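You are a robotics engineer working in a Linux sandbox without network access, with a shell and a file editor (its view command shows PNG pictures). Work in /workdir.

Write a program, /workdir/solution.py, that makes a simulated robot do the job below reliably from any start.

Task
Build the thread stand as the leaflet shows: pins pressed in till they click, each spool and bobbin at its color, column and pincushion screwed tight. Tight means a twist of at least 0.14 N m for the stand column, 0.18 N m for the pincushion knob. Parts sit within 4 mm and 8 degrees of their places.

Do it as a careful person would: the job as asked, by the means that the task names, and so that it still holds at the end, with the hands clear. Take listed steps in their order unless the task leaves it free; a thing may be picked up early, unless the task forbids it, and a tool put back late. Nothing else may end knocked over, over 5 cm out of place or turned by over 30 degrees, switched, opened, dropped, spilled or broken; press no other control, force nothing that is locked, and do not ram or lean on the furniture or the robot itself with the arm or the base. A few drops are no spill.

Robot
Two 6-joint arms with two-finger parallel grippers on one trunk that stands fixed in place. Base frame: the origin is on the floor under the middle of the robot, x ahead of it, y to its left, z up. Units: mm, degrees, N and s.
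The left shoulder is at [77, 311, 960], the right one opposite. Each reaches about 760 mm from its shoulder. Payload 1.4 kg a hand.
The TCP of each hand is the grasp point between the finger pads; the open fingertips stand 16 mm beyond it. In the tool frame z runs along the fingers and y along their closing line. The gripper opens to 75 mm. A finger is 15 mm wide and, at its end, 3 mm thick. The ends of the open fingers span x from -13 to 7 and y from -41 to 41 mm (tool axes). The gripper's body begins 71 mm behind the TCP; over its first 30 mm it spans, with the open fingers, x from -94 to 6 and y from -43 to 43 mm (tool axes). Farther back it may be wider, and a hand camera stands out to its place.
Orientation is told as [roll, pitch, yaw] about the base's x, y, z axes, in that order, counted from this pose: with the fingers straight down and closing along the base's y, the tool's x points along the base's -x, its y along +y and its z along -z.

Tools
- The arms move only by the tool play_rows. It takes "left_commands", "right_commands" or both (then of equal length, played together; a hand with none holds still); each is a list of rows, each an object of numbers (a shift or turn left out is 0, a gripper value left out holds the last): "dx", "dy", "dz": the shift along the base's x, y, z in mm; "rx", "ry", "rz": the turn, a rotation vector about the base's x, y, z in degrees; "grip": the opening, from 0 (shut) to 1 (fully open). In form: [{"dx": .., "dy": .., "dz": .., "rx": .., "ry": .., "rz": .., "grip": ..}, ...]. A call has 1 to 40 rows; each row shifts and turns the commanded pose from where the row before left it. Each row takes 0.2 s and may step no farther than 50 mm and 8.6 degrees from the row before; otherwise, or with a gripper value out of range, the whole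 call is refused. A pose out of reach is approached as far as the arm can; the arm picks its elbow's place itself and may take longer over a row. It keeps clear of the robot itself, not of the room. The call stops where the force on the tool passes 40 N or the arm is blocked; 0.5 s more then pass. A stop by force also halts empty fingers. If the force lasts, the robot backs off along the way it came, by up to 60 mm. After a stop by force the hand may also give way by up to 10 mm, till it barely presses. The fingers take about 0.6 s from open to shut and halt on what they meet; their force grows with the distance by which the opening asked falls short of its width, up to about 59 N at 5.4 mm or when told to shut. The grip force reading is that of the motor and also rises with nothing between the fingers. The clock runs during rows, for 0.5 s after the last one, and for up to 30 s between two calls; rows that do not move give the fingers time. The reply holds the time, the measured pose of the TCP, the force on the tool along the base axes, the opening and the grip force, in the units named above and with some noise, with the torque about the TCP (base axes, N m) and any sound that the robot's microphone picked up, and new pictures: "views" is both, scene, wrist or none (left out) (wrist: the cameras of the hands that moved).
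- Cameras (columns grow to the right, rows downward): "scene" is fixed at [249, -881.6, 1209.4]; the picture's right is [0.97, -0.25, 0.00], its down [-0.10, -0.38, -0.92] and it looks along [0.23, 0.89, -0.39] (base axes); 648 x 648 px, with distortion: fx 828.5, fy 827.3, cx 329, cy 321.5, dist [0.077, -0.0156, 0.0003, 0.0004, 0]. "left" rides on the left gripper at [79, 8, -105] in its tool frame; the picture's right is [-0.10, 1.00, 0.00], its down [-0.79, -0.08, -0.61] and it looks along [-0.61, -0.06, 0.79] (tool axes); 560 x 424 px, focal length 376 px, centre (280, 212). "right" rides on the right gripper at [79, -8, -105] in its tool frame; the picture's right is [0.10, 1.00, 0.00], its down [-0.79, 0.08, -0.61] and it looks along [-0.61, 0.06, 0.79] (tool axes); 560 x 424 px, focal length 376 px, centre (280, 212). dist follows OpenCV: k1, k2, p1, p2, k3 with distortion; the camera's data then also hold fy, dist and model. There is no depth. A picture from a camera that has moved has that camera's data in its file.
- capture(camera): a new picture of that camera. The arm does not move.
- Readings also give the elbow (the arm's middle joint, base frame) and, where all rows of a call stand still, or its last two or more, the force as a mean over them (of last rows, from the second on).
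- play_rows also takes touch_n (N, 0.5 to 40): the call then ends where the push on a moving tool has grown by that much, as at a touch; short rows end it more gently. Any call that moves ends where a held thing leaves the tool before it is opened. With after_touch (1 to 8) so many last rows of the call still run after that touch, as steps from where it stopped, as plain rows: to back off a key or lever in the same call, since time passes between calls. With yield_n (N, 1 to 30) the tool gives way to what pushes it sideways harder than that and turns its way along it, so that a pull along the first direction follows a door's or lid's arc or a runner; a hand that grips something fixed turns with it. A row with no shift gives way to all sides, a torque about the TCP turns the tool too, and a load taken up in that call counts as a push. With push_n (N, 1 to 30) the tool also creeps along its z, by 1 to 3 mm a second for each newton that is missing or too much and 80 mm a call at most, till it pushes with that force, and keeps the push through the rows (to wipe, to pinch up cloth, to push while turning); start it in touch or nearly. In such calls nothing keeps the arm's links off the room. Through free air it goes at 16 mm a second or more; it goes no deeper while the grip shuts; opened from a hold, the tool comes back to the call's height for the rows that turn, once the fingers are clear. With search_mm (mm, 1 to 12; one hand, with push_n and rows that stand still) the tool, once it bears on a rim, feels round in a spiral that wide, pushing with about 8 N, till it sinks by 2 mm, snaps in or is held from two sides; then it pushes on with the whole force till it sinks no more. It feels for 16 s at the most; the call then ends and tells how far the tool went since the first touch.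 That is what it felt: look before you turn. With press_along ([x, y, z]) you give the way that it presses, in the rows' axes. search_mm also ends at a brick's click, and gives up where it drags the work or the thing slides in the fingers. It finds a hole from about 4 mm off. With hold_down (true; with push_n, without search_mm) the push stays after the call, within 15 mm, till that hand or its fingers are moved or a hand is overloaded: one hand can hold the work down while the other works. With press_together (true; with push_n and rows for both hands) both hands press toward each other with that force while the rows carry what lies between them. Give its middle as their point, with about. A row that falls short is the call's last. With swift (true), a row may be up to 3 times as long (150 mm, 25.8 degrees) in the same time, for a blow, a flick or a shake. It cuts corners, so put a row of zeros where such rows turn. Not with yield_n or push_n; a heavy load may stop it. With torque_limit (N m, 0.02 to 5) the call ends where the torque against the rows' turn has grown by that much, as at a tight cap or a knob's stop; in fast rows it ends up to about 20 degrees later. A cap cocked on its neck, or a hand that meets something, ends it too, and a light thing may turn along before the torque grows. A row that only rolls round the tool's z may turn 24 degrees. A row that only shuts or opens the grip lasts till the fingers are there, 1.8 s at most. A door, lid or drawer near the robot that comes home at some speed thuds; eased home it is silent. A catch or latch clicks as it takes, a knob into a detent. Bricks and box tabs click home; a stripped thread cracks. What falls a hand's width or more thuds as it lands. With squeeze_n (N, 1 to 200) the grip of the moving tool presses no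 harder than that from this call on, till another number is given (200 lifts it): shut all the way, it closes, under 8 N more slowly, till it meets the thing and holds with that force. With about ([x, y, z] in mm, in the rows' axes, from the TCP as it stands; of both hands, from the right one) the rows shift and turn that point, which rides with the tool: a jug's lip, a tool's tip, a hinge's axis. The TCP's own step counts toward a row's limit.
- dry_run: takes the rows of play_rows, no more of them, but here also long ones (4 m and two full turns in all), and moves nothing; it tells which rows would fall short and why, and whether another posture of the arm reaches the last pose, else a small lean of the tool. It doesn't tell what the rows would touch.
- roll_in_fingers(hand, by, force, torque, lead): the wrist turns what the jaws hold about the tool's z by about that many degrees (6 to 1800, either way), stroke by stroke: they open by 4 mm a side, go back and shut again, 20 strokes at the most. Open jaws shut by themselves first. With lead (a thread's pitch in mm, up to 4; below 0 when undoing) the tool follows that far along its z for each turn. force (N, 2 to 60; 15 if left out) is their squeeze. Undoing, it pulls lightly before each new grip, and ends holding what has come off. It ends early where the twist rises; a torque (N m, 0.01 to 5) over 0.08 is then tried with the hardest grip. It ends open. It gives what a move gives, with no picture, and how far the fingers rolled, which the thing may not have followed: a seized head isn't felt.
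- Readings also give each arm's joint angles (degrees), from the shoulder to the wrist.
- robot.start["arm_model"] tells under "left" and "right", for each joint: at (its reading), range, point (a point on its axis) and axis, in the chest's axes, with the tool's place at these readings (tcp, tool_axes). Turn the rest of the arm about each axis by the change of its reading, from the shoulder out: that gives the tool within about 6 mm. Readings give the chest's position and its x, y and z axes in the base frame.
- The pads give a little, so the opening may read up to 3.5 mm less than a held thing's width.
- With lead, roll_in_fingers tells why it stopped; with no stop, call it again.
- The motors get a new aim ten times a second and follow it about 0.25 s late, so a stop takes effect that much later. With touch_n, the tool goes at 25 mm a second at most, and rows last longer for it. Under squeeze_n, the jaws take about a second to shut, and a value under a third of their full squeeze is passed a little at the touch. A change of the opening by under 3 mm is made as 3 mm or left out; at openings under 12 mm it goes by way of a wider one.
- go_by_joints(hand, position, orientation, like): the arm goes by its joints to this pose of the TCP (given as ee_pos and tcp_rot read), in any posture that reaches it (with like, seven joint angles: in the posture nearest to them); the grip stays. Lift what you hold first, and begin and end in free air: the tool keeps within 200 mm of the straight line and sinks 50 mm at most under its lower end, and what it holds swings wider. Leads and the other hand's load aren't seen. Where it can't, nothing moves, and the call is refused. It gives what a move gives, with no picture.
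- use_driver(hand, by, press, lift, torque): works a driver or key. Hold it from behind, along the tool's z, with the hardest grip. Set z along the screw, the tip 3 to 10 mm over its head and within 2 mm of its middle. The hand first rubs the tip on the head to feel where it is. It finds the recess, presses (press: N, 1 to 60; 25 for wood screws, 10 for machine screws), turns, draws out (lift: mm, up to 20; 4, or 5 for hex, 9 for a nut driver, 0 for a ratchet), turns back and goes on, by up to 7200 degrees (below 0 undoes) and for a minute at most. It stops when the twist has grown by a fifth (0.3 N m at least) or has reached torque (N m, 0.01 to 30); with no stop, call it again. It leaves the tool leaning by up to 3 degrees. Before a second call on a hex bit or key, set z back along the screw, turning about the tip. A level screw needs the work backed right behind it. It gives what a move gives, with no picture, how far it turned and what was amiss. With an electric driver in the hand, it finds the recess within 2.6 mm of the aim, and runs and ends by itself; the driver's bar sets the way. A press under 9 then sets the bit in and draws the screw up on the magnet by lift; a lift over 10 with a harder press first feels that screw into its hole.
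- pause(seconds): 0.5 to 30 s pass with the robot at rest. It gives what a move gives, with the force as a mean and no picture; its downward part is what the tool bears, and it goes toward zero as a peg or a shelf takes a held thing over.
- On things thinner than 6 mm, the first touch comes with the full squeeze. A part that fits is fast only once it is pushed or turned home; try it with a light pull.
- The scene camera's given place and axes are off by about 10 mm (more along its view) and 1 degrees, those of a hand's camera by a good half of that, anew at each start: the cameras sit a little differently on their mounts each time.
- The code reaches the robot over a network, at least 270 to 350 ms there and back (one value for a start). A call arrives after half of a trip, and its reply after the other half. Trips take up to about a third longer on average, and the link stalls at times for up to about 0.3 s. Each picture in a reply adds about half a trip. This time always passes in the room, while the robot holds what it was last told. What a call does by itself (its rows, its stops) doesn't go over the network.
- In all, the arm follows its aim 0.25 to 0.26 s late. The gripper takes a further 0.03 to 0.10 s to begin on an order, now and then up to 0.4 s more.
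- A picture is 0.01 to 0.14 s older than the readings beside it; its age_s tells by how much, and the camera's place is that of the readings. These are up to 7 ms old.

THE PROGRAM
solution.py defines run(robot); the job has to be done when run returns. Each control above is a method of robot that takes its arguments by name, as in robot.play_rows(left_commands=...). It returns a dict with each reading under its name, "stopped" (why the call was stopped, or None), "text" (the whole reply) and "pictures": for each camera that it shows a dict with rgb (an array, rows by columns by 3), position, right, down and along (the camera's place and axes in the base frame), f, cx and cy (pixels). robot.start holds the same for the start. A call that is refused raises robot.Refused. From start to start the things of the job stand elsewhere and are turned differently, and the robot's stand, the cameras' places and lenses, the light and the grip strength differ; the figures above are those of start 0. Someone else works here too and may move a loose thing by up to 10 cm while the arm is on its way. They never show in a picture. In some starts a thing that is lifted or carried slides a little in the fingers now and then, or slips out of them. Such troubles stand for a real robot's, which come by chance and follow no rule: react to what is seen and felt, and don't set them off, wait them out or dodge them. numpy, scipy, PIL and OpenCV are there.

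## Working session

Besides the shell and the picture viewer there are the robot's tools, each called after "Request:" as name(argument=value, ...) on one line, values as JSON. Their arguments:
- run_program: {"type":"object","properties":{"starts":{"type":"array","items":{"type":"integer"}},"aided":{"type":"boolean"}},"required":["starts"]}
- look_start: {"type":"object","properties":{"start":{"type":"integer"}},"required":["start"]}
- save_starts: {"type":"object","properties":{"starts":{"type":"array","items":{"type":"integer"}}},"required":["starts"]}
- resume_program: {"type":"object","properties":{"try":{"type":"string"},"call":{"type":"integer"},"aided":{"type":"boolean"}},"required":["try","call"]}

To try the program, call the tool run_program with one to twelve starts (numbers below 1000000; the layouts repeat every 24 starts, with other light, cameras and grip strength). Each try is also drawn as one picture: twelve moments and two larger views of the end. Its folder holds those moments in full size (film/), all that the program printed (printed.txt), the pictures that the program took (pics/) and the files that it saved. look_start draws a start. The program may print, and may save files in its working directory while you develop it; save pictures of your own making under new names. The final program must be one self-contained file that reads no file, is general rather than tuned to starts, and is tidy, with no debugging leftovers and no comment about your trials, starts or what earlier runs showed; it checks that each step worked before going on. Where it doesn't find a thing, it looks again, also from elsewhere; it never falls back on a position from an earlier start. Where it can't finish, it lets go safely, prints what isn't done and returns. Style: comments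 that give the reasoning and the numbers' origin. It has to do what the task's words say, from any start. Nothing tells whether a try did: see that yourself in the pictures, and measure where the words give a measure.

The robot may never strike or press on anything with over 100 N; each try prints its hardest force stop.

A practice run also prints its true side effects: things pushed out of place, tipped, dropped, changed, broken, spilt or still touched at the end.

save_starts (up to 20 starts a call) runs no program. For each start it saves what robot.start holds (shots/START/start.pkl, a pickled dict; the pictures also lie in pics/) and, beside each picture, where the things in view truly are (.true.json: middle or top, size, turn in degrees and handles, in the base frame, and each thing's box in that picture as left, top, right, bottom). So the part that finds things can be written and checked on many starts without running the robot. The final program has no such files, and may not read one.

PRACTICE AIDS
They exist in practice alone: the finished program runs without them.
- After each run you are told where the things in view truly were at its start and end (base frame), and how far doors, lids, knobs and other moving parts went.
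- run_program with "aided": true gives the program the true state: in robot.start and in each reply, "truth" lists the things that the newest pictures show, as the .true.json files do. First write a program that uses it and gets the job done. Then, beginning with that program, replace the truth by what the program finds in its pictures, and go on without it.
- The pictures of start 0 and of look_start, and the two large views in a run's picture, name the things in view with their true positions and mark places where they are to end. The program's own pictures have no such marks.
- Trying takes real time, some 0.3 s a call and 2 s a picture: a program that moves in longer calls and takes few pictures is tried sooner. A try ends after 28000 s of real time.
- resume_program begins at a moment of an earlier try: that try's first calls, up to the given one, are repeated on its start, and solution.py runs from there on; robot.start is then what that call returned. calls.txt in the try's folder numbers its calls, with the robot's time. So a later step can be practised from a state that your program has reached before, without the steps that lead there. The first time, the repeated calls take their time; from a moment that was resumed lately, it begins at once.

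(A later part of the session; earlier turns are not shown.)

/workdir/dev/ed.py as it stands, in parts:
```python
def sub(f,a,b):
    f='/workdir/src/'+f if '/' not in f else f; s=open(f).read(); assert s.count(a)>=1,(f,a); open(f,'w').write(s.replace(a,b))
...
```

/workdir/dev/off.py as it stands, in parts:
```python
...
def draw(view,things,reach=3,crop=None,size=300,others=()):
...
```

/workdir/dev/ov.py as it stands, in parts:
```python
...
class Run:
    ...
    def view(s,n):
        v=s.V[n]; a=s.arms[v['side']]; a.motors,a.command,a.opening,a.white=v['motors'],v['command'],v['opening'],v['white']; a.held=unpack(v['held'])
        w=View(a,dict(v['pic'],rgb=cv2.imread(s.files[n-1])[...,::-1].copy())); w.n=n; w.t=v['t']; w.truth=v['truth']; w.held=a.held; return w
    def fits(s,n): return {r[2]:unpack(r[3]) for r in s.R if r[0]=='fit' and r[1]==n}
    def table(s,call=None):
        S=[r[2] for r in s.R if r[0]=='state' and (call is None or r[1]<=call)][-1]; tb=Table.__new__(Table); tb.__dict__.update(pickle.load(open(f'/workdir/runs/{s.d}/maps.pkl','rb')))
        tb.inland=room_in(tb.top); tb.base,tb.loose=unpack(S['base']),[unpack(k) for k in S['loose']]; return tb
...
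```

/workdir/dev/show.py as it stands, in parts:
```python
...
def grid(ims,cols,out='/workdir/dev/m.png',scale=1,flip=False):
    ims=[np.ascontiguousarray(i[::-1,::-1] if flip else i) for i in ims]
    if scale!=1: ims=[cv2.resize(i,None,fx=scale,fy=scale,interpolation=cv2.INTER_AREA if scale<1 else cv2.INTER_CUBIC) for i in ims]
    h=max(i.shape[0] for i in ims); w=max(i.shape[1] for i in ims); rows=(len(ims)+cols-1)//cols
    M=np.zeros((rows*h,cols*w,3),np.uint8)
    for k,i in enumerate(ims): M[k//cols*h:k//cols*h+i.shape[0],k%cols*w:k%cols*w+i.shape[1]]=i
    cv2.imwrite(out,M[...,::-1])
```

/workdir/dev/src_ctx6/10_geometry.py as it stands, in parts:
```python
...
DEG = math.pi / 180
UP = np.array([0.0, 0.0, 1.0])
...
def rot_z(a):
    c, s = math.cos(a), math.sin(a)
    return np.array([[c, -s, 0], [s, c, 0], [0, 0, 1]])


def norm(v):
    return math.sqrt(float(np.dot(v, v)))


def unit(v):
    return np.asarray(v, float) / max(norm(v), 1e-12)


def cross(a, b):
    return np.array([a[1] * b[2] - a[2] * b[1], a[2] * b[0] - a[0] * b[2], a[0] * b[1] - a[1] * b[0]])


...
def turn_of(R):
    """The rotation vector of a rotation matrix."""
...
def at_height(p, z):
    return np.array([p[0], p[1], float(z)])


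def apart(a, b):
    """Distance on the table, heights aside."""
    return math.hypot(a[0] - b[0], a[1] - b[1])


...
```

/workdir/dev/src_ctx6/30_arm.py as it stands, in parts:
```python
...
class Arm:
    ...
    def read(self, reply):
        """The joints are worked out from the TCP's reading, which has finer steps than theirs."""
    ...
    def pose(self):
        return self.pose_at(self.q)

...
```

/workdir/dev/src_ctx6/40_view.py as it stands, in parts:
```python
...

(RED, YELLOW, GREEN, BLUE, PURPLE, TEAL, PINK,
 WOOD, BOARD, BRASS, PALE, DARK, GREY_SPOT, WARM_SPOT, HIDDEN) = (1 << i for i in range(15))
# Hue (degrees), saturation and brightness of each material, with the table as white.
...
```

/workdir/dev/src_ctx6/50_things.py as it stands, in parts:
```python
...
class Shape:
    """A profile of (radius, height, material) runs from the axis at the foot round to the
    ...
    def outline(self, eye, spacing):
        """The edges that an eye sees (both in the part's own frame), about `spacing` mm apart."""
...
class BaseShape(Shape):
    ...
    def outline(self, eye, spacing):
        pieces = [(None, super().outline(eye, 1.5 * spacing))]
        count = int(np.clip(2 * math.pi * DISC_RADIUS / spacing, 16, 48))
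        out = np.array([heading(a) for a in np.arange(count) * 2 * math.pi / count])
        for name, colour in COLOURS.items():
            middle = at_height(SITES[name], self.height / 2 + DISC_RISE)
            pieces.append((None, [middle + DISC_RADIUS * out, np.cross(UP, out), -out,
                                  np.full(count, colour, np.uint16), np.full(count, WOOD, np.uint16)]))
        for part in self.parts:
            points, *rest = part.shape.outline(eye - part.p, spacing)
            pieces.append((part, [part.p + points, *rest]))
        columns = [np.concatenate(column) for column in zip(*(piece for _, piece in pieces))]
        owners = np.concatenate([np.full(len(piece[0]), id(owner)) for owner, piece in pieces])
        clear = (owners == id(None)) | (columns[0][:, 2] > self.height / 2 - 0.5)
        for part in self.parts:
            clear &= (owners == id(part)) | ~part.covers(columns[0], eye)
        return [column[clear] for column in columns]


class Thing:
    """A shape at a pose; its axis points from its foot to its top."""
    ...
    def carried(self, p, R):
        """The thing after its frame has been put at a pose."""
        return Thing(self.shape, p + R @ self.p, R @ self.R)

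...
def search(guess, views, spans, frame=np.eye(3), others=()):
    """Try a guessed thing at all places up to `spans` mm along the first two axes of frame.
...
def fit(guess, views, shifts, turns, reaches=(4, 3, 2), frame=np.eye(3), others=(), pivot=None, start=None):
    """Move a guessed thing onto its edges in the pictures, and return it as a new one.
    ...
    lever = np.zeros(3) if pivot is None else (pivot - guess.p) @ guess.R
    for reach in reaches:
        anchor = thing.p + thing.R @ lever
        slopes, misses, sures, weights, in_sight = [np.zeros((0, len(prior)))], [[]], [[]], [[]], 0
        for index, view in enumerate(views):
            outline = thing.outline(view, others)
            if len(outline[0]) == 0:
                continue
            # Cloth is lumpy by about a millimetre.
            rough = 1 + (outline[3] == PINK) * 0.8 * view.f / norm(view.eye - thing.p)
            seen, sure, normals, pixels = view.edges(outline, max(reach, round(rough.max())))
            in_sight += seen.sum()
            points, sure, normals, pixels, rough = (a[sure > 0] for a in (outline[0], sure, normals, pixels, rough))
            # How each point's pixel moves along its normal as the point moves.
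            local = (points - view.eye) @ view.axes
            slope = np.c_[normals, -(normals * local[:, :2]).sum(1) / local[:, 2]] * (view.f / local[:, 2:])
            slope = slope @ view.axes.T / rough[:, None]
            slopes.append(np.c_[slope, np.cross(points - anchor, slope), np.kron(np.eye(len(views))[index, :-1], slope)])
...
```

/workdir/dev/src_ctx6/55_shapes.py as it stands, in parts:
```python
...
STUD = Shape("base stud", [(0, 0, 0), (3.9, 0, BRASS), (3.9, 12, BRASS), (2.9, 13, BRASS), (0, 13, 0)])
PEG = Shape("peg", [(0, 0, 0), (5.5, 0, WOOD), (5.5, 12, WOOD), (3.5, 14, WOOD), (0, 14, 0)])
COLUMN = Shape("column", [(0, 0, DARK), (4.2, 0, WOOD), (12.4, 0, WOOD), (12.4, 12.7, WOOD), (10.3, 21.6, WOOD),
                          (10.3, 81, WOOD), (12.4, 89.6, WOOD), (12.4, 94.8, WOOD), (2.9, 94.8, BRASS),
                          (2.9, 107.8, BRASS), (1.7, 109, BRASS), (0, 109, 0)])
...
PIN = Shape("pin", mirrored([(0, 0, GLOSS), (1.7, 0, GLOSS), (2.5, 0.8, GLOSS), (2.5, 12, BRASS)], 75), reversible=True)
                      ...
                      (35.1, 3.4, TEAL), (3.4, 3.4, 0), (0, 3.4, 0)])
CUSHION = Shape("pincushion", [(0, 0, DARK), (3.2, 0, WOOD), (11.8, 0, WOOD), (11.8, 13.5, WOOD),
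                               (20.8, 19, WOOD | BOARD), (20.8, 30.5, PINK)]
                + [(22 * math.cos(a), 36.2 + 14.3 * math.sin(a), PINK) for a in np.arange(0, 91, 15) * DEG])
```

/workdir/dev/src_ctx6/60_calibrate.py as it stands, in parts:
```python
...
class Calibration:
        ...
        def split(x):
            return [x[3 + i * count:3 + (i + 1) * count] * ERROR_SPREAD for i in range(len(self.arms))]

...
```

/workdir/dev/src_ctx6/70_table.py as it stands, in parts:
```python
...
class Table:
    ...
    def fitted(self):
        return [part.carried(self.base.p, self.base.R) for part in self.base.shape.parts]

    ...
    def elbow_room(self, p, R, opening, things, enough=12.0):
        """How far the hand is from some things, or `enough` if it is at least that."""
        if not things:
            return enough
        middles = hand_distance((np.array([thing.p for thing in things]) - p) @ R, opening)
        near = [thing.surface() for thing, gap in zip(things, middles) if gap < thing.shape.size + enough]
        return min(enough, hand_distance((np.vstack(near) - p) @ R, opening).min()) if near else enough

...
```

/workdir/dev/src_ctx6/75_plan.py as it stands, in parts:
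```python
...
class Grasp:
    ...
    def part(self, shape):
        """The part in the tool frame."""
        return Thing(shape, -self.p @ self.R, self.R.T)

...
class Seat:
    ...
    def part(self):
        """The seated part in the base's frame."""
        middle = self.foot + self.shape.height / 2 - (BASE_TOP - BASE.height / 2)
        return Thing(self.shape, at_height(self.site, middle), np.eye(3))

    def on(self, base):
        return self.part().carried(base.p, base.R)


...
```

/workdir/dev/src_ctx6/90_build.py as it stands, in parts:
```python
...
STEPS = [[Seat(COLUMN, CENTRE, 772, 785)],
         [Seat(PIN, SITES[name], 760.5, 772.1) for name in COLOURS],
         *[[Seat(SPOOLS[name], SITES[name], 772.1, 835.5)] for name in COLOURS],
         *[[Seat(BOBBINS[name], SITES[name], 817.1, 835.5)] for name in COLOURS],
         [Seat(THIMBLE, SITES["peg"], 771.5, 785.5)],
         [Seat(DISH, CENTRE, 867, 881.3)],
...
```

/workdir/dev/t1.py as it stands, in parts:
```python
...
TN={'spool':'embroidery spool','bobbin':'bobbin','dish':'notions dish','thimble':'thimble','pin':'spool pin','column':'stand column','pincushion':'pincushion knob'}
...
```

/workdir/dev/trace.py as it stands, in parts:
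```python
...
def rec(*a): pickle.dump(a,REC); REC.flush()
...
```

```bash
cd /workdir && awk '{n=substr($3,2)+0} n>=293 && n<=352' runs/033_start39/out.txt | cut -c1-120 | grep -v "settle\|refit\| base \[\|held d" | head -70; cd dev; python ov.py 033_start39 '[296,297,298,299,301,302,304,305,307,310,313,316,317,318,319,320,343,344,345,347,349,350,351,352]' 8 230 35
```

```text
2230 c981 p294 inspect thimble [ 556.4 -412.9  768.8] -> thimble [ 557.  -413.3  768.4] t1 s0.74 e86 cpu1
2230 c981 p294 route right lean24 d10 az-13 c0.0 -> right lean24 d10 az2 c0.2 [423.8 -20.  782.5] t0 SEAT cpu1
2243 c987 p296   close 16.2 32.4
2263 c996 p298   sink 14.9: [ -2.2  -2.5 -10.9] in 5 F [-4.3 -3.9  4.3]
2264 c997 p299   depth 3.3 bel 782.8 true 785.0 t4
2264 c997 p299   bears thimble 3.3
2284 c1011 p301   sink 13.1: [-1.6 -1.5 -6.5] in 3 F [-3.  -1.6  5.6]
2286 c1012 p302   depth 0.3 bel 785.7 true 785.0 t4
2292 c1016 p302   sink 10.2: [-0.5 -0.3 -2.3] in 3 F [-4.7 -1.2  5.9]
2294 c1017 p303   depth -0.2 bel 786.4 true 785.0 t3
2307 c1026 p304   sink 14.5: [-1.5 -1.5 -6.6] in 3 F [-5.4 -1.6  5.3]
2308 c1027 p305   depth -0.4 bel 786.3 true 786.0 t3
2376 c1078 p309   sink 14.3: [ -2.   -3.7 -12.9] in 6 F [-2.5 -1.2  5.3]
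2378 c1079 p310   depth 5.4 bel 780.5 true 780.0 t3
2385 c1083 p310   sink 10.2: [ 0.2 -0.4 -0.4] in 4 F [-5.1 -1.5  6.9]
2386 c1084 p311   lowered False 5.7 bel 780.1 true 780.0 t4
2386 c1084 p311   bears thimble 5.8
2460 c1136 p315   sink 13.2: [  1.3  -0.6 -12.6] in 7 F [-0.2 -1.3  2.6]
2461 c1137 p316   depth 6.2 bel 779.8 true 776.0 t16
2469 c1141 p316   sink 8.7: [ 1.5 -1.9 -4.2] in 4 F [-2.  -1.9  4.6]
2470 c1142 p317   lowered True 10.3 bel 776.2 true 772.0 t17
2470 c1142 p317 inserted thimble
2475 c1145 p318 height thimble None
2479 c1146 p319 height thimble None
2484 c1147 p320 height thimble None
2487 c1148 p321 height thimble None
2498 c1150 p322 ! check the thimble is not in its place
2498 c1150 p322 ! advance the thimble is not in its place
2498 c1150 p322 ===== thimble
2527 c1157 p328 inspect thimble [ 577.  -181.   757.6] -> None cpu0
2533 c1159 p330 inspect thimble [ 579.  -211.8  767.9] -> None cpu0
2576 c1171 p340 inspect thimble [443.6 -14.  782.7] -> thimble [442.9 -13.3 781.7] t1 s0.67 e66 cpu1
2576 c1171 p340 route right lean36 d12 az13 c0.4 -> right lean36 d12 az14 c0.7 [423.9 -18.7 782.5] t0 SEAT cpu2
2591 c1178 p342   close 15.7 31.2
2609 c1188 p344   sink 15.8: [ -1.7  -2.4 -11.1] in 5 F [-4.1 -2.4  7.4]
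2610 c1189 p345   depth 1.9 bel 784.0 true 784.0 t7
2610 c1189 p345   bears thimble 1.9
2664 c1229 p349   sink 13.4: [ -3.7  -2.2 -13.4] in 2 F [-1.7  0.5  0.4]
2666 c1230 p350   depth 8.1 bel 778.2 true 776.0 t9
2673 c1234 p350   sink 5.7: [ 0.1 -0.3 -4.3] in 4 F [-2.6 -1.   4.1]
2674 c1235 p351   lowered True 12.6 bel 773.6 true 772.0 t9
2674 c1235 p351 inserted thimble
2679 c1238 p352 height thimble -0.4
2679 c1238 p352 checked thimble -0.4 looks 0
2679 c1238 p352 ===== dish
```

View /workdir/dev/m.png

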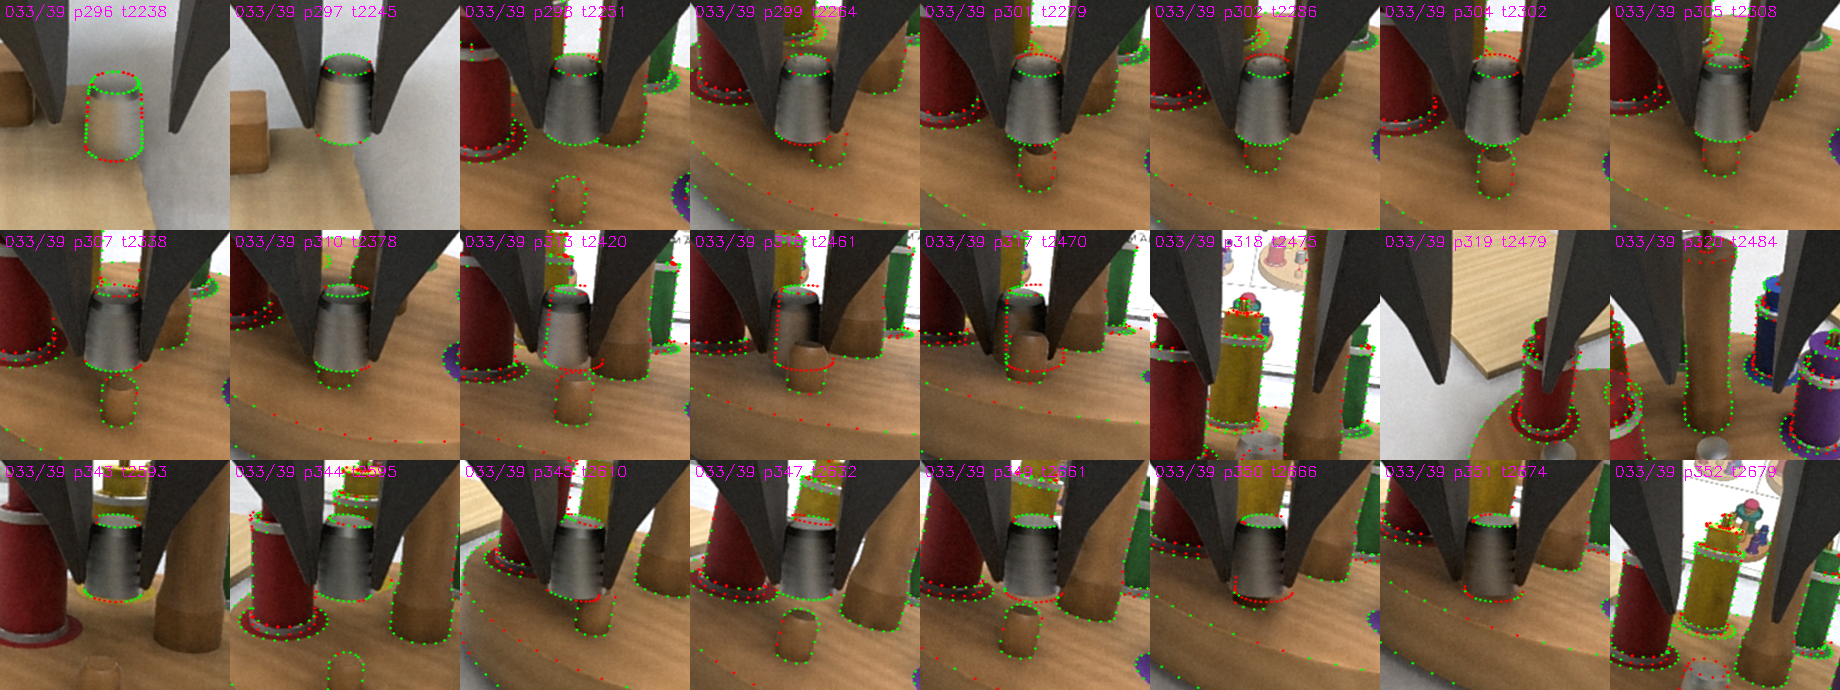

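```bash
cd /workdir/dev && cat > t5.py <<'E'
"""at each sink of a shape: true centre relative to the seat, in the heading frame"""
from ov import *
from t1 import TN
np.set_printoptions(precision=1,suppress=True,linewidth=200)
name=sys.argv[1]
for d in sorted(glob.glob('/workdir/runs/'+sys.argv[2])):
    d=d.split('/')[-1]
    if not glob.glob(f'/workdir/runs/{d}/rec.pkl'): continue
    r=Run(d); L0=open(f'/workdir/runs/{d}/out.txt').read().split('\n')
    for l in L0:
        if '   depth ' not in l and '   lowered ' not in l: continue
        n=int(l.split()[2][1:]); v=r.V[n]; F=r.fits(n)
        if not v['held'] or name not in v['held'][0] or not v['truth'] or 'base' not in F or 'held' not in F: continue
        h,b=F['held'],F['base']; T=v['truth']; tb=[x for x in T if 'base' in x['name']]; L=[x for x in T if x['name']==TN[name] and norm(x['centre']-h.p)<30]
        if not tb or not L: continue
        t=min(L,key=lambda x:norm(x['centre']-h.p)); a=r.arms[v['side']]; a.motors,a.command=v['motors'],v['command']; p,R=a.pose(); f=unit(at_height(-R[:,0],0)); M=np.array([f,cross(UP,f),UP])
        true=b.p+np.array(t['centre'])-[*tb[0]['centre'][:2],761.5]; seat=min((s for S in STEPS for s in S if s.shape is h.shape),key=lambda s:apart(s.on(b).p,h.p)); tgt=seat.on(b)
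        room=r.table(int(l.split()[1][1:])); room.base=Thing(b.shape,b.p,b.R)
        print(d[:3],d[9:],n,l.split()[3][:3],'true-seat',M[:2]@(true-tgt.p),'bel-seat',M[:2]@(h.p-tgt.p),'foot',t['foot_top_z'][0],'tilt',t['tilt'],'lean %.0f'%(math.asin(R[2,0])/-DEG),'room %.1f'%room.elbow_room(p,R,v['opening'],[x for x in room.fitted() if apart(x.p,tgt.p)>3 or x.shape is COLUMN]))
E
python t5.py thimble '03[23]_*'
```

```text
032 1 131 dep true-seat [-0.1 -0.6] bel-seat [ 1.8 -0.1] foot 789.0 tilt 4 lean 19 room 9.1
032 1 145 dep true-seat [2.3 4.2] bel-seat [3.5 4.5] foot 785.0 tilt 1 lean 19 room 11.6
032 1 150 dep true-seat [-1.1 -1.6] bel-seat [-1.2 -1.1] foot 783.0 tilt 1 lean 17 room 9.9
032 1 155 dep true-seat [-0.1 -1.6] bel-seat [ 0.4 -1.3] foot 780.0 tilt 2 lean 17 room 11.4
032 14 183 dep true-seat [-3.  -0.7] bel-seat [ 0.1 -0.7] foot 778.0 tilt 1 lean 54 room 12.0
032 21 171 dep true-seat [-5.  -0.6] bel-seat [-2.1  0.6] foot 782.0 tilt 10 lean 22 room 12.0
032 8 164 dep true-seat [ 0.3 -0.2] bel-seat [0.1 0.3] foot 780.0 tilt 1 lean 11 room 11.4
033 26 265 dep true-seat [2.5 8.3] bel-seat [2.  8.2] foot 785.0 tilt 3 lean 6 room 12.0
033 26 271 dep true-seat [1.9 7. ] bel-seat [1.  7.4] foot 785.0 tilt 3 lean 5 room 12.0
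033 26 274 dep true-seat [-0.3  0.5] bel-seat [-0.6  1.2] foot 778.0 tilt 3 lean 5 room 12.0
033 26 275 low true-seat [-0.4  0.4] bel-seat [-0.7  1.1] foot 772.0 tilt 3 lean 5 room 12.0
033 36 262 dep true-seat [3.4 6.2] bel-seat [1.3 4.7] foot 784.0 tilt 9 lean 22 room 12.0
033 36 265 dep true-seat [3.3 0.9] bel-seat [0.4 0.7] foot 785.0 tilt 10 lean 41 room -0.1
033 36 269 dep true-seat [5.2 1.8] bel-seat [1.4 0.3] foot 785.0 tilt 6 lean 41 room 0.5
033 36 270 dep true-seat [8.8 1.1] bel-seat [ 6.1 -0.7] foot 785.0 tilt 0 lean 42 room 1.7
033 36 275 dep true-seat [5.4 7.7] bel-seat [4.4 2.7] foot 785.0 tilt 10 lean 53 room -5.4
033 36 278 dep true-seat [2.1 4.9] bel-seat [1.3 0.1] foot 785.0 tilt 6 lean 51 room -4.9
033 36 283 dep true-seat [4.4 6.7] bel-seat [3.3 1.1] foot 785.0 tilt 6 lean 49 room -5.1
033 36 286 dep true-seat [5.2 4. ] bel-seat [ 3.1 -1.2] foot 792.0 tilt 5 lean 50 room -1.2
033 36 292 dep true-seat [ 8.8 -4.4] bel-seat [-7.  -9.3] foot 785.0 tilt 3 lean 55 room 8.9
033 36 296 dep true-seat [17.2  4.3] bel-seat [0.5 0.9] foot 778.0 tilt 5 lean 57 room 12.0
033 36 297 low true-seat [18.2  0.8] bel-seat [ 1.4 -2.2] foot 772.0 tilt 5 lean 58 room 10.9
033 39 299 dep true-seat [-3.7  8.1] bel-seat [-3.2  8.5] foot 785.0 tilt 4 lean 21 room 12.0
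033 39 302 dep true-seat [-0.1  0.1] bel-seat [-0.8  0.5] foot 785.0 tilt 4 lean 22 room 12.0
033 39 303 dep true-seat [ 0.9 -0. ] bel-seat [0.1 0.2] foot 785.0 tilt 3 lean 22 room 12.0
033 39 305 dep true-seat [1.9 0.1] bel-seat [1.7 0.1] foot 786.0 tilt 3 lean 22 room 12.0
033 39 310 dep true-seat [-0.1 -1. ] bel-seat [ 0.1 -1. ] foot 780.0 tilt 3 lean 23 room 12.0
033 39 311 low true-seat [-0.1 -1.1] bel-seat [-6.8 -2.9] foot 780.0 tilt 4 lean 24 room 12.0
033 39 316 dep true-seat [12.1  5.5] bel-seat [2.3 1.9] foot 776.0 tilt 16 lean 42 room 12.0
033 39 317 low true-seat [14.   3.4] bel-seat [ 4. -1.] foot 772.0 tilt 17 lean 43 room 12.0
033 39 345 dep true-seat [0.1 7.7] bel-seat [-2.6  7.8] foot 784.0 tilt 7 lean 34 room 12.0
033 39 350 dep true-seat [-0.1  0.6] bel-seat [-3.3 -1. ] foot 776.0 tilt 9 lean 37 room 12.0
033 39 351 low true-seat [-0.1  0.6] bel-seat [-4.2 -0.7] foot 772.0 tilt 9 lean 37 room 12.0
```

```bash
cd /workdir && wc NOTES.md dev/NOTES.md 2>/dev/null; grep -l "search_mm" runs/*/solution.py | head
```

```text
  50 1454 9376 NOTES.md
  50 1454 9376 total
```

```bash
cd /workdir/dev && python t5.py bobbin '033_*' | grep -v " low " | cut -c1-110; python t5.py spool '033_*' | grep -v " low " | cut -c1-110 | head -40
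```

```text
033 26 195 dep true-seat [-1.6 -2.1] bel-seat [-3.3 -1.6] foot 826.0 tilt 2 lean 16 room 12.0
033 26 205 dep true-seat [-1.7  1.4] bel-seat [-2.9  0.7] foot 825.0 tilt 2 lean 16 room 12.0
033 26 215 dep true-seat [4.4 0.6] bel-seat [3.7 0.5] foot 835.0 tilt 0 lean 19 room 12.0
033 26 217 dep true-seat [ 0.1 -0.6] bel-seat [-1.5 -0.7] foot 834.0 tilt 1 lean 18 room 12.0
033 26 219 dep true-seat [ 5.8 -0.6] bel-seat [ 4. -1.] foot 835.0 tilt 1 lean 17 room 12.0
033 26 221 dep true-seat [-0.6  0. ] bel-seat [-2.   0.1] foot 835.0 tilt 1 lean 18 room 12.0
033 26 223 dep true-seat [-2.1 -1.4] bel-seat [-3.5 -0.8] foot 827.0 tilt 0 lean 17 room 11.7
033 26 233 dep true-seat [ 1.7 -0.7] bel-seat [ 2.8 -0.1] foot 835.0 tilt 1 lean 12 room 12.0
033 26 235 dep true-seat [-3.1 -0.8] bel-seat [-2.2  0.4] foot 835.0 tilt 1 lean 11 room 12.0
033 26 237 dep true-seat [-1.6 -2.2] bel-seat [-1.  -1.1] foot 826.0 tilt 2 lean 9 room 12.0
033 26 254 dep true-seat [3.9 0.1] bel-seat [3.4 0.5] foot 835.0 tilt 180 lean 12 room 12.0
033 26 256 dep true-seat [-1.8 -1. ] bel-seat [-2.9 -0.9] foot 824.0 tilt 177 lean 10 room 12.0
033 36 190 dep true-seat [-2.  -0.9] bel-seat [-4.4 -0.5] foot 824.0 tilt 3 lean 9 room 12.0
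033 36 201 dep true-seat [-0.7  0.2] bel-seat [-2.4 -0.4] foot 827.0 tilt 2 lean 10 room 12.0
033 36 218 dep true-seat [ 0.2 -0. ] bel-seat [1.2 0.2] foot 834.0 tilt 2 lean 16 room 12.0
033 36 226 dep true-seat [ 1.9 -0.8] bel-seat [ 2. -1.] foot 835.0 tilt 2 lean 17 room 12.0
033 36 229 dep true-seat [-0.3  0.7] bel-seat [0.  0.8] foot 825.0 tilt 3 lean 16 room 12.0
033 36 240 dep true-seat [-1.2  0.1] bel-seat [-2.4 -0.1] foot 827.0 tilt 2 lean 10 room 12.0
033 36 252 dep true-seat [-1.6 -0.7] bel-seat [-2.5 -0.8] foot 824.0 tilt 3 lean 33 room 12.0
033 39 202 dep true-seat [ 3.1 -0.5] bel-seat [ 2.6 -0.3] foot 834.0 tilt 2 lean 16 room 12.0
033 39 204 dep true-seat [-1.6 -0.5] bel-seat [-2.7  0.3] foot 826.0 tilt 4 lean 15 room 12.0
033 39 215 dep true-seat [-0.4 -0.7] bel-seat [-2.1 -0.7] foot 827.0 tilt 3 lean 28 room 12.0
033 39 228 dep true-seat [-1.9 -2.7] bel-seat [-1.  -1.7] foot 824.0 tilt 4 lean 51 room 12.0
033 39 239 dep true-seat [-0.8  1.4] bel-seat [-1.4  0.8] foot 826.0 tilt 2 lean 42 room 12.0
033 39 246 dep true-seat [ 5.9 -2.6] bel-seat [ 4.  -2.7] foot 835.0 tilt 0 lean 43 room 12.0
033 39 249 dep true-seat [0.5 0.7] bel-seat [-1.7  0.3] foot 825.0 tilt 2 lean 41 room 12.0
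033 39 254 dep true-seat [ 4.9 -3.7] bel-seat [ 3.1 -3.4] foot 835.0 tilt 0 lean 43 room 12.0
033 39 257 dep true-seat [ 5.4 -0.7] bel-seat [ 4.  -0.7] foot 834.0 tilt 1 lean 43 room 12.0
033 39 260 dep true-seat [ 0.6 -0.2] bel-seat [-1.1 -0.5] foot 826.0 tilt 2 lean 42 room 12.0
033 39 273 dep true-seat [-2.4 -0.3] bel-seat [-2.4 -0.1] foot 826.0 tilt 3 lean 37 room 12.0
033 39 283 dep true-seat [ 9.2 -0.8] bel-seat [ 8.6 -0.9] foot 835.0 tilt 0 lean 31 room 12.0
033 39 287 dep true-seat [ 0.9 -0.3] bel-seat [1.  0.6] foot 835.0 tilt 1 lean 30 room 12.0
033 39 290 dep true-seat [-0.2 -0.2] bel-seat [0.1 0.2] foot 826.0 tilt 2 lean 29 room 12.0
033 57 178 dep true-seat [-2.8 -1.4] bel-seat [-3.8 -1. ] foot 823.0 tilt 4 lean 8 room 12.0
033 26 137 dep true-seat [-1.4 -1.4] bel-seat [-1.6 -1.4] foot 826.0 tilt 2 lean 17 room 12.0
033 26 147 dep true-seat [ 1. -3.] bel-seat [-0.1 -2.9] foot 825.0 tilt 2 lean 24 room 12.0
033 26 157 dep true-seat [-0.  -0.9] bel-seat [-0.4 -0.4] foot 826.0 tilt 1 lean 10 room 12.0
033 26 174 dep true-seat [-3.2  0.8] bel-seat [-3.2  0.7] foot 825.0 tilt 178 lean 9 room 12.0
033 26 184 dep true-seat [-1.4 -1.7] bel-seat [-0.7 -1. ] foot 827.0 tilt 2 lean 11 room 12.0
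033 28 203 dep true-seat [ 1.2 -1.7] bel-seat [-0.3 -1.1] foot 826.0 tilt 1 lean 23 room 12.0
033 28 214 dep true-seat [0.5 1.9] bel-seat [-0.8  1.9] foot 826.0 tilt 2 lean 17 room 12.0
033 28 225 dep true-seat [-2.2 -0.9] bel-seat [-2.  -1.8] foot 827.0 tilt 2 lean 16 room 12.0
033 28 235 dep true-seat [ 1.7 -3.7] bel-seat [-0.3 -2.5] foot 826.0 tilt 2 lean 16 room 12.0
033 28 246 dep true-seat [ 6. -4.] bel-seat [10.8 -3.7] foot 839.0 tilt 3 lean 26 room 12.0
033 28 248 dep true-seat [-2.8 -1.4] bel-seat [ 2.2 -1.2] foot 838.0 tilt 6 lean 29 room 12.0
033 28 250 dep true-seat [-3.5 -0.1] bel-seat [ 1.3 -0.2] foot 838.0 tilt 6 lean 30 room 12.0
033 28 253 dep true-seat [-5.  -1.7] bel-seat [-0.7 -1.1] foot 838.0 tilt 6 lean 30 room 12.0
033 28 255 dep true-seat [-4.8 -0.7] bel-seat [-0.2 -0.4] foot 838.0 tilt 6 lean 30 room 12.0
033 28 257 dep true-seat [-4.4  1. ] bel-seat [0.7 0.9] foot 838.0 tilt 7 lean 30 room 12.0
033 28 260 dep true-seat [-4.3 -3.1] bel-seat [ 0.6 -3.4] foot 838.0 tilt 7 lean 30 room 12.0
033 28 262 dep true-seat [-0.6 -0.9] bel-seat [ 3.6 -1.3] foot 839.0 tilt 5 lean 29 room 12.0
033 28 264 dep true-seat [-7.9 -1.6] bel-seat [-3.4 -1.8] foot 838.0 tilt 6 lean 29 room 12.0
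033 28 269 dep true-seat [-5.3 -0.7] bel-seat [ 0.6 -0.5] foot 838.0 tilt 6 lean 29 room 12.0
033 28 272 dep true-seat [-5.8  0.7] bel-seat [1.6 0.2] foot 838.0 tilt 6 lean 29 room 12.0
033 28 275 dep true-seat [-4.8  0. ] bel-seat [2.3 0. ] foot 838.0 tilt 6 lean 29 room 12.0
033 28 277 dep true-seat [-10.8   1.2] bel-seat [-3.7  1.6] foot 828.0 tilt 6 lean 29 room 12.0
033 28 311 dep true-seat [10.1 -4.7] bel-seat [ 8.9 -4.1] foot 840.0 tilt 2 lean 32 room 12.0
033 28 315 dep true-seat [ 3.2 -3.5] bel-seat [ 1.7 -3. ] foot 840.0 tilt 2 lean 32 room 12.0
033 28 320 dep true-seat [ 6.5 -3.7] bel-seat [ 4.5 -3.3] foot 840.0 tilt 2 lean 31 room 12.0
033 28 331 dep true-seat [ 6.3 -5.1] bel-seat [ 4.9 -4.6] foot 840.0 tilt 2 lean 26 room 12.0
033 28 335 dep true-seat [ 3.6 -2.7] bel-seat [ 2.6 -2.6] foot 840.0 tilt 2 lean 25 room 12.0
033 28 340 dep true-seat [ 1.9 -3.1] bel-seat [ 1.1 -2.4] foot 841.0 tilt 1 lean 25 room 12.0
033 28 351 dep true-seat [ 4.1 -2. ] bel-seat [ 3.2 -1.8] foot 840.0 tilt 2 lean 26 room 12.0
033 36 130 dep true-seat [-0.6 -2. ] bel-seat [-1.5 -1.4] foot 826.0 tilt 2 lean 23 room 12.0
033 36 140 dep true-seat [-0.7  1.1] bel-seat [-2.  1.] foot 824.0 tilt 2 lean 10 room 12.0
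033 36 157 dep true-seat [-2.   0.1] bel-seat [-1.2 -0.5] foot 827.0 tilt 178 lean 16 room 12.0
033 36 167 dep true-seat [2.6 3.3] bel-seat [0.4 3. ] foot 823.0 tilt 3 lean 36 room 12.0
033 36 179 dep true-seat [1.5 1.9] bel-seat [-0.4  1.6] foot 826.0 tilt 3 lean 23 room 12.0
033 39 134 dep true-seat [-0.3 -0. ] bel-seat [-1.9  0. ] foot 825.0 tilt 2 lean 34 room 12.0
033 39 145 dep true-seat [ 0.6 -1.4] bel-seat [-0.8 -0.8] foot 826.0 tilt 2 lean 35 room 12.0
033 39 163 dep true-seat [2.  2.2] bel-seat [-0.1  1.6] foot 826.0 tilt 1 lean 42 room 12.0
033 39 180 dep true-seat [-0.7  0.8] bel-seat [-0.4  0.4] foot 828.0 tilt 2 lean 43 room 12.0
033 39 191 dep true-seat [2.2 0.9] bel-seat [-0.3  0.4] foot 827.0 tilt 1 lean 36 room 12.0
033 57 127 dep true-seat [ 0.2 -1.2] bel-seat [-0.5 -0.7] foot 825.0 tilt 2 lean 23 room 12.0
```

```bash
cd /workdir && awk '{n=substr($3,2)+0} n>=232 && n<=250' runs/033_start39/out.txt | cut -c1-120 | grep -v "settle\|refit\| base \[" | head -50; cd dev; python ov.py 033_start39 '[234,235,236,238,239,240,241,249,250,261,273,274]' 6 300 30
```

```text
1768 c752 p232 inspect blue bobbin [494.6 235.6 766. ] -> blue bobbin [494.3 236.4 765.1] t0 s0.72 e167 cpu1
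1768 c752 p232 route left lean42 d12 az-8 c0.2 -> left lean42 d12 az-6 c4.0 [494.3 -88.7 822.9] t0 SEAT cpu2
1781 c757 p234   close 19.5 14.9
1783 c758 p235   held d [-0.  -0.1  0.3] turn [ 0.2  0.9 -0.2] s0.45 e39  w 19.5
1787 c759 p236   held d [ 1.7 -0.2  1.6] turn [-0.2  0.8  0.2] s0.49 e49  w 19.3
1808 c771 p237   held d [ 1.7 -0.2  1.6] turn [ 0.3  0.8 -0.3] s0.48 e48  w 19.3
1814 c774 p238   held d [ 1.7 -0.1  1.5] turn [ 0.1  0.7 -0.1] s0.45 e45  w 19.3
1823 c778 p238   sink 14.2: [ -1.6   2.8 -15. ] in 4 F [-2.1  1.8  0.4]
1824 c779 p239   held d [ 1.6 -0.1  1.7] turn [ 0.8  1.  -0.7] s0.44 e44  w 19.3
1824 c779 p239   depth 8.3 bel 827.2 true 826.0 t2
1835 c784 p239   sink 11.2: [-1.2  0.8 -9.2] in 5 F [-3.7  3.9  0.9]
1836 c785 p240 ! sight_held the blue bobbin does not show between the fingers
1836 c785 p240 ! lower the blue bobbin does not show between the fingers
1836 c785 p240 ! insert the blue bobbin does not show between the fingers
1836 c785 p240 ! advance the blue bobbin does not show between the fingers
1841 c787 p242 ===== blue bobbin
1843 c788 p243   held d [ 1.7 -0.1  1.6] turn [-0.3  0.4  0.3] s0.48 e48  w 19.3
1853 c793 p244   held d [ 1.7 -0.1  1.7] turn [ 0.1  0.2 -0.1] s0.40 e41  w 19.3
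1860 c797 p245   held d [ 1.7 -0.2  1.6] turn [-0.   0.6  0. ] s0.47 e47  w 19.3
1871 c802 p245   sink 14.3: [ 3.9 -1.2 -7.8] in 5 F [-2.3  1.8  4.8]
1872 c803 p246   held d [ 1.7 -0.1  1.6] turn [ 0.   0.6 -0. ] s0.47 e47  w 19.3
1872 c803 p246   depth 0.3 bel 834.8 true 835.0 t0
1872 c803 p246   held d [-0.   0.1  0.1] turn [ 0.1  0.4 -0.1] s0.43 e46  w 19.3
1872 c803 p246   bears blue bobbin 0.3
1879 c807 p247   held d [0.  0.  0.1] turn [-0.   0.6  0. ] s0.42 e45  w 19.3
1885 c811 p248   held d [ 0.  -0.   0.1] turn [ 0.1  0.5 -0.1] s0.44 e47  w 19.3
1894 c816 p248   sink 14.1: [ -2.3   2.2 -16.1] in 5 F [-1.9  1.7  1.3]
1895 c817 p249   held d [-0.  -0.1  0.1] turn [ 0.3  0.9 -0.2] s0.44 e46  w 19.3
1895 c817 p249   depth 9.3 bel 826.2 true 825.0 t2
1904 c822 p249   sink 10.3: [-1.5  0.6 -8. ] in 5 F [-1.2  1.4  0.2]
1904 c823 p250 ! sight_held the blue bobbin does not show between the fingers
1904 c823 p250 ! lower the blue bobbin does not show between the fingers
1904 c823 p250 ! insert the blue bobbin does not show between the fingers
1904 c823 p250 ! advance the blue bobbin does not show between the fingers
```

View /workdir/dev/m.png

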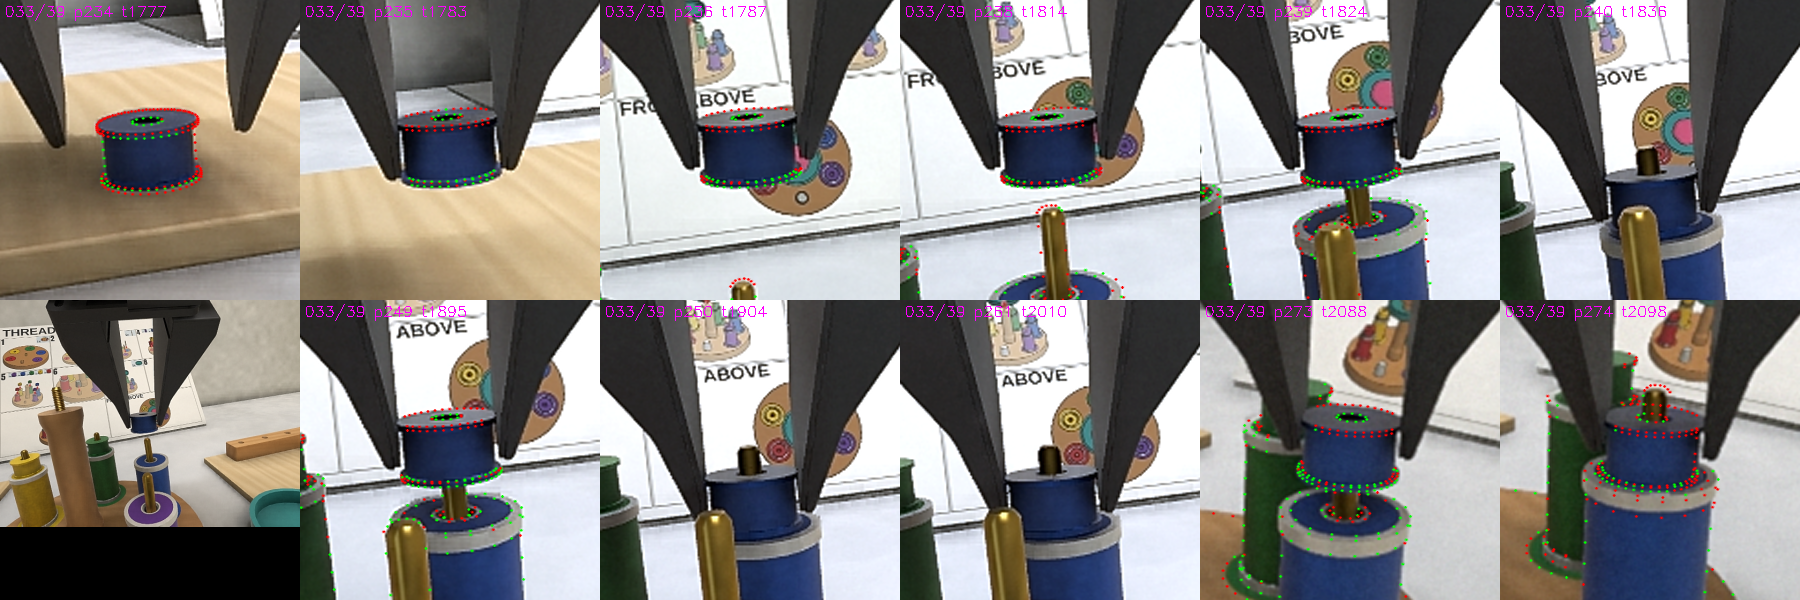

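```bash
cd /workdir && cat > dev/edit6.py <<'E'
from ed import *
# --- rough outlines
sub('40_view.py','''(RED, YELLOW, GREEN, BLUE, PURPLE, TEAL, PINK,
 WOOD, BOARD, BRASS, PALE, DARK, GREY_SPOT, WARM_SPOT, HIDDEN) = (1 << i for i in range(15))''',
'''# Labels of pixels. ROUGH marks outlines instead: those that are known only to a millimetre.
(RED, YELLOW, GREEN, BLUE, PURPLE, TEAL, PINK,
 WOOD, BOARD, BRASS, PALE, DARK, GREY_SPOT, WARM_SPOT, HIDDEN, ROUGH) = (1 << i for i in range(16))''')
sub('50_things.py','''            # Cloth is lumpy by about a millimetre.
            rough = 1 + (outline[3] == PINK) * 0.8''','''            rough = 1 + (outline[3] >= ROUGH) * 0.8''')
sub('55_shapes.py','(20.8, 30.5, PINK)]','(20.8, 30.5, CLOTH)]')
sub('55_shapes.py','math.sin(a), PINK)','math.sin(a), CLOTH)')
sub('55_shapes.py','CUSHION = Shape(','CLOTH = PINK | ROUGH\nCUSHION = Shape(')
sub('50_things.py','''            points, *rest = part.shape.outline(eye - part.p, spacing)
            pieces.append((part, [part.p + points, *rest]))''','''            points, tangents, inward, inner, outer = part.shape.outline(eye - part.p, spacing)
            # Parts that are only slipped on have a millimetre of play.
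            play = 0 if part.shape in (STUD, PEG, COLUMN, PIN) else ROUGH
            pieces.append((part, [part.p + points, tangents, inward, inner | play, outer]))''')
E
cd dev && python edit6.py && cat > t6.py <<'E'
"""base fits again, from the logged result"""
from ov import *
np.set_printoptions(precision=1,suppress=True,linewidth=200)
for d,ids in eval(sys.argv[1]):
    r=Run(d); o=[]
    for n in ids:
        if n not in r.V: continue
        w=r.view(n); F=r.fits(n); k=max(m for m in range(n+1) if m in r.V and 'base' in r.fits(m)); b=r.fits(k)['base']
        b=Thing(b.shape,at_height(b.p,761.5),rot_z(math.atan2(*b.R[1::-1,0]))); others=[w.held.carried(*w.tool)] if w.held else []
        f=fit(search(b,[w],(7,7),others=others),[w],(4,4,1.5),(.4,.4,5),(6,4,3,2),others=others)
        wrong=[fit(Thing(b.shape,b.p+s,rot_z(a*DEG)@b.R),[w],(4,4,1.5),(.4,.4,5),(6,4,3,2),others=others) for s,a in(((14,0,0),0),((0,14,0),0),((0,0,0),20),((0,0,0),60))]
        print(d,n,'old %.2f'%F['base'].support if 'base' in F else 'old  - ','new %.2f e%.0f'%(f.support,f.evidence),f.p-r.fits(k)['base'].p,'wrong',[round(x.support,2) for x in wrong if apart(x.p,f.p)>3 or norm(turn_of(x.R@f.R.T))>3*DEG])
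E
python t6.py "[('033_start57',[178,179,186,187,188,189,190,193,197,207,209,220]),('033_start36',[211,212,213,218,288,297]),('033_start26',[215,217,219,221,267]),('033_start39',[239,246,283,287])]"
```

```text
033_start57 178 old 0.47 new 0.61 e329 [-0.4  0.1  0.3] wrong [np.float64(0.22), np.float64(0.23), np.float64(0.3), np.float64(0.41)]
033_start57 179 old 0.48 new 0.62 e334 [-0.2  0.1  0.1] wrong [np.float64(0.23), np.float64(0.26), np.float64(0.31), np.float64(0.4)]
033_start57 186 old 0.48 new 0.61 e287 [-0.   0.5  0.6] wrong [np.float64(0.17), np.float64(0.23), np.float64(0.3), np.float64(0.48)]
033_start57 187 old 0.46 new 0.59 e281 [0.  1.  0.8] wrong [np.float64(0.18), np.float64(0.24), np.float64(0.3), np.float64(0.43)]
033_start57 188 old 0.46 new 0.59 e284 [-0.   1.1  0.9] wrong [np.float64(0.19), np.float64(0.24), np.float64(0.3), np.float64(0.43)]
033_start57 189 old  -  new 0.56 e266 [-0.2  1.3  0.6] wrong [np.float64(0.18), np.float64(0.22), np.float64(0.27), np.float64(0.39)]
033_start57 193 old  -  new 0.55 e147 [-3.2  0.1  3.6] wrong [np.float64(0.21), np.float64(0.2), np.float64(0.23), np.float64(0.45)]
033_start57 197 old  -  new 0.56 e142 [-4.7  0.3  3.7] wrong [np.float64(0.17), np.float64(0.2), np.float64(0.18), np.float64(0.33)]
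033_start57 207 old  -  new 0.51 e141 [-2.3  0.8  0.7] wrong [np.float64(0.14), np.float64(0.16), np.float64(0.21), np.float64(0.39)]
033_start57 209 old  -  new 0.53 e138 [-1.2 -0.1  0.1] wrong [np.float64(0.13), np.float64(0.15), np.float64(0.21), np.float64(0.4)]
033_start57 220 old  -  new 0.52 e144 [-0.7  0.   0.4] wrong [np.float64(0.15), np.float64(0.16), np.float64(0.22), np.float64(0.4)]
033_start36 211 old 0.50 new 0.63 e212 [-0.5  0.4  0.4] wrong [np.float64(0.11), np.float64(0.13), np.float64(0.22), np.float64(0.5)]
033_start36 212 old 0.48 new 0.61 e220 [-0.3  0.1 -0.1] wrong [np.float64(0.13), np.float64(0.12), np.float64(0.22), np.float64(0.49)]
033_start36 213 old  -  new 0.57 e228 [-0.7  0.4 -0.3] wrong [np.float64(0.12), np.float64(0.12), np.float64(0.24), np.float64(0.44)]
033_start36 218 old 0.43 new 0.58 e223 [-0.1  0.4  1.2] wrong [np.float64(0.11), np.float64(0.13), np.float64(0.25), np.float64(0.45)]
033_start36 288 old  -  new 0.50 e97 [-0.7 -2.1  0.6] wrong [np.float64(0.17), np.float64(0.16), np.float64(0.2), np.float64(0.21)]
033_start36 297 old 0.49 new 0.58 e155 [-0.  -0.1 -0. ] wrong [np.float64(0.25), np.float64(0.23), np.float64(0.29), np.float64(0.27)]
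033_start26 215 old 0.56 new 0.66 e263 [-0.2  0.  -0.1] wrong [np.float64(0.12), np.float64(0.15), np.float64(0.21), np.float64(0.49)]
033_start26 217 old 0.54 new 0.64 e274 [-0.2  0.1 -0.1] wrong [np.float64(0.14), np.float64(0.15), np.float64(0.23), np.float64(0.46)]
033_start26 219 old 0.49 new 0.62 e253 [-0.5  0.2 -0.3] wrong [np.float64(0.14), np.float64(0.14), np.float64(0.21), np.float64(0.43)]
033_start26 221 old 0.54 new 0.65 e282 [-0.2  0.  -0.2] wrong [np.float64(0.12), np.float64(0.15), np.float64(0.22), np.float64(0.46)]
033_start26 267 old  -  new 0.50 e147 [ 0.4 -0.4 -0. ] wrong [np.float64(0.12), np.float64(0.08), np.float64(0.22), np.float64(0.31)]
033_start39 239 old 0.53 new 0.67 e316 [-0.  -0.2  0. ] wrong [np.float64(0.24), np.float64(0.16), np.float64(0.27), np.float64(0.39)]
033_start39 246 old 0.55 new 0.67 e293 [-0.1 -0.   0. ] wrong [np.float64(0.22), np.float64(0.16), np.float64(0.23), np.float64(0.42)]
033_start39 283 old 0.52 new 0.61 e276 [-0.   0.1  0.1] wrong [np.float64(0.12), np.float64(0.11), np.float64(0.2), np.float64(0.34)]
033_start39 287 old 0.57 new 0.69 e326 [-0.   0.1 -0.1] wrong [np.float64(0.13), np.float64(0.12), np.float64(0.21), np.float64(0.31)]
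```

```bash
cd /workdir/dev && python - <<'E'
from ov import *
ims=[]
for d,n in [('033_start57',189),('033_start57',193),('033_start57',207),('033_start26',267)]:
    r=Run(d); w=r.view(n); k=max(m for m in range(n+1) if m in r.V and 'base' in r.fits(m)); b=r.fits(k)['base']
    b=Thing(b.shape,at_height(b.p,761.5),rot_z(math.atan2(*b.R[1::-1,0]))); others=[w.held.carried(*w.tool)] if w.held else []
    f=fit(search(b,[w],(7,7),others=others),[w],(4,4,1.5),(.4,.4,5),(6,4,3,2),others=others)
    ims.append(draw(w,[f],crop=(f.p+[0,0,35],95),size=800,others=others)[::-1,::-1].copy())
grid(ims,2)
E
```

```text
(no output)
```

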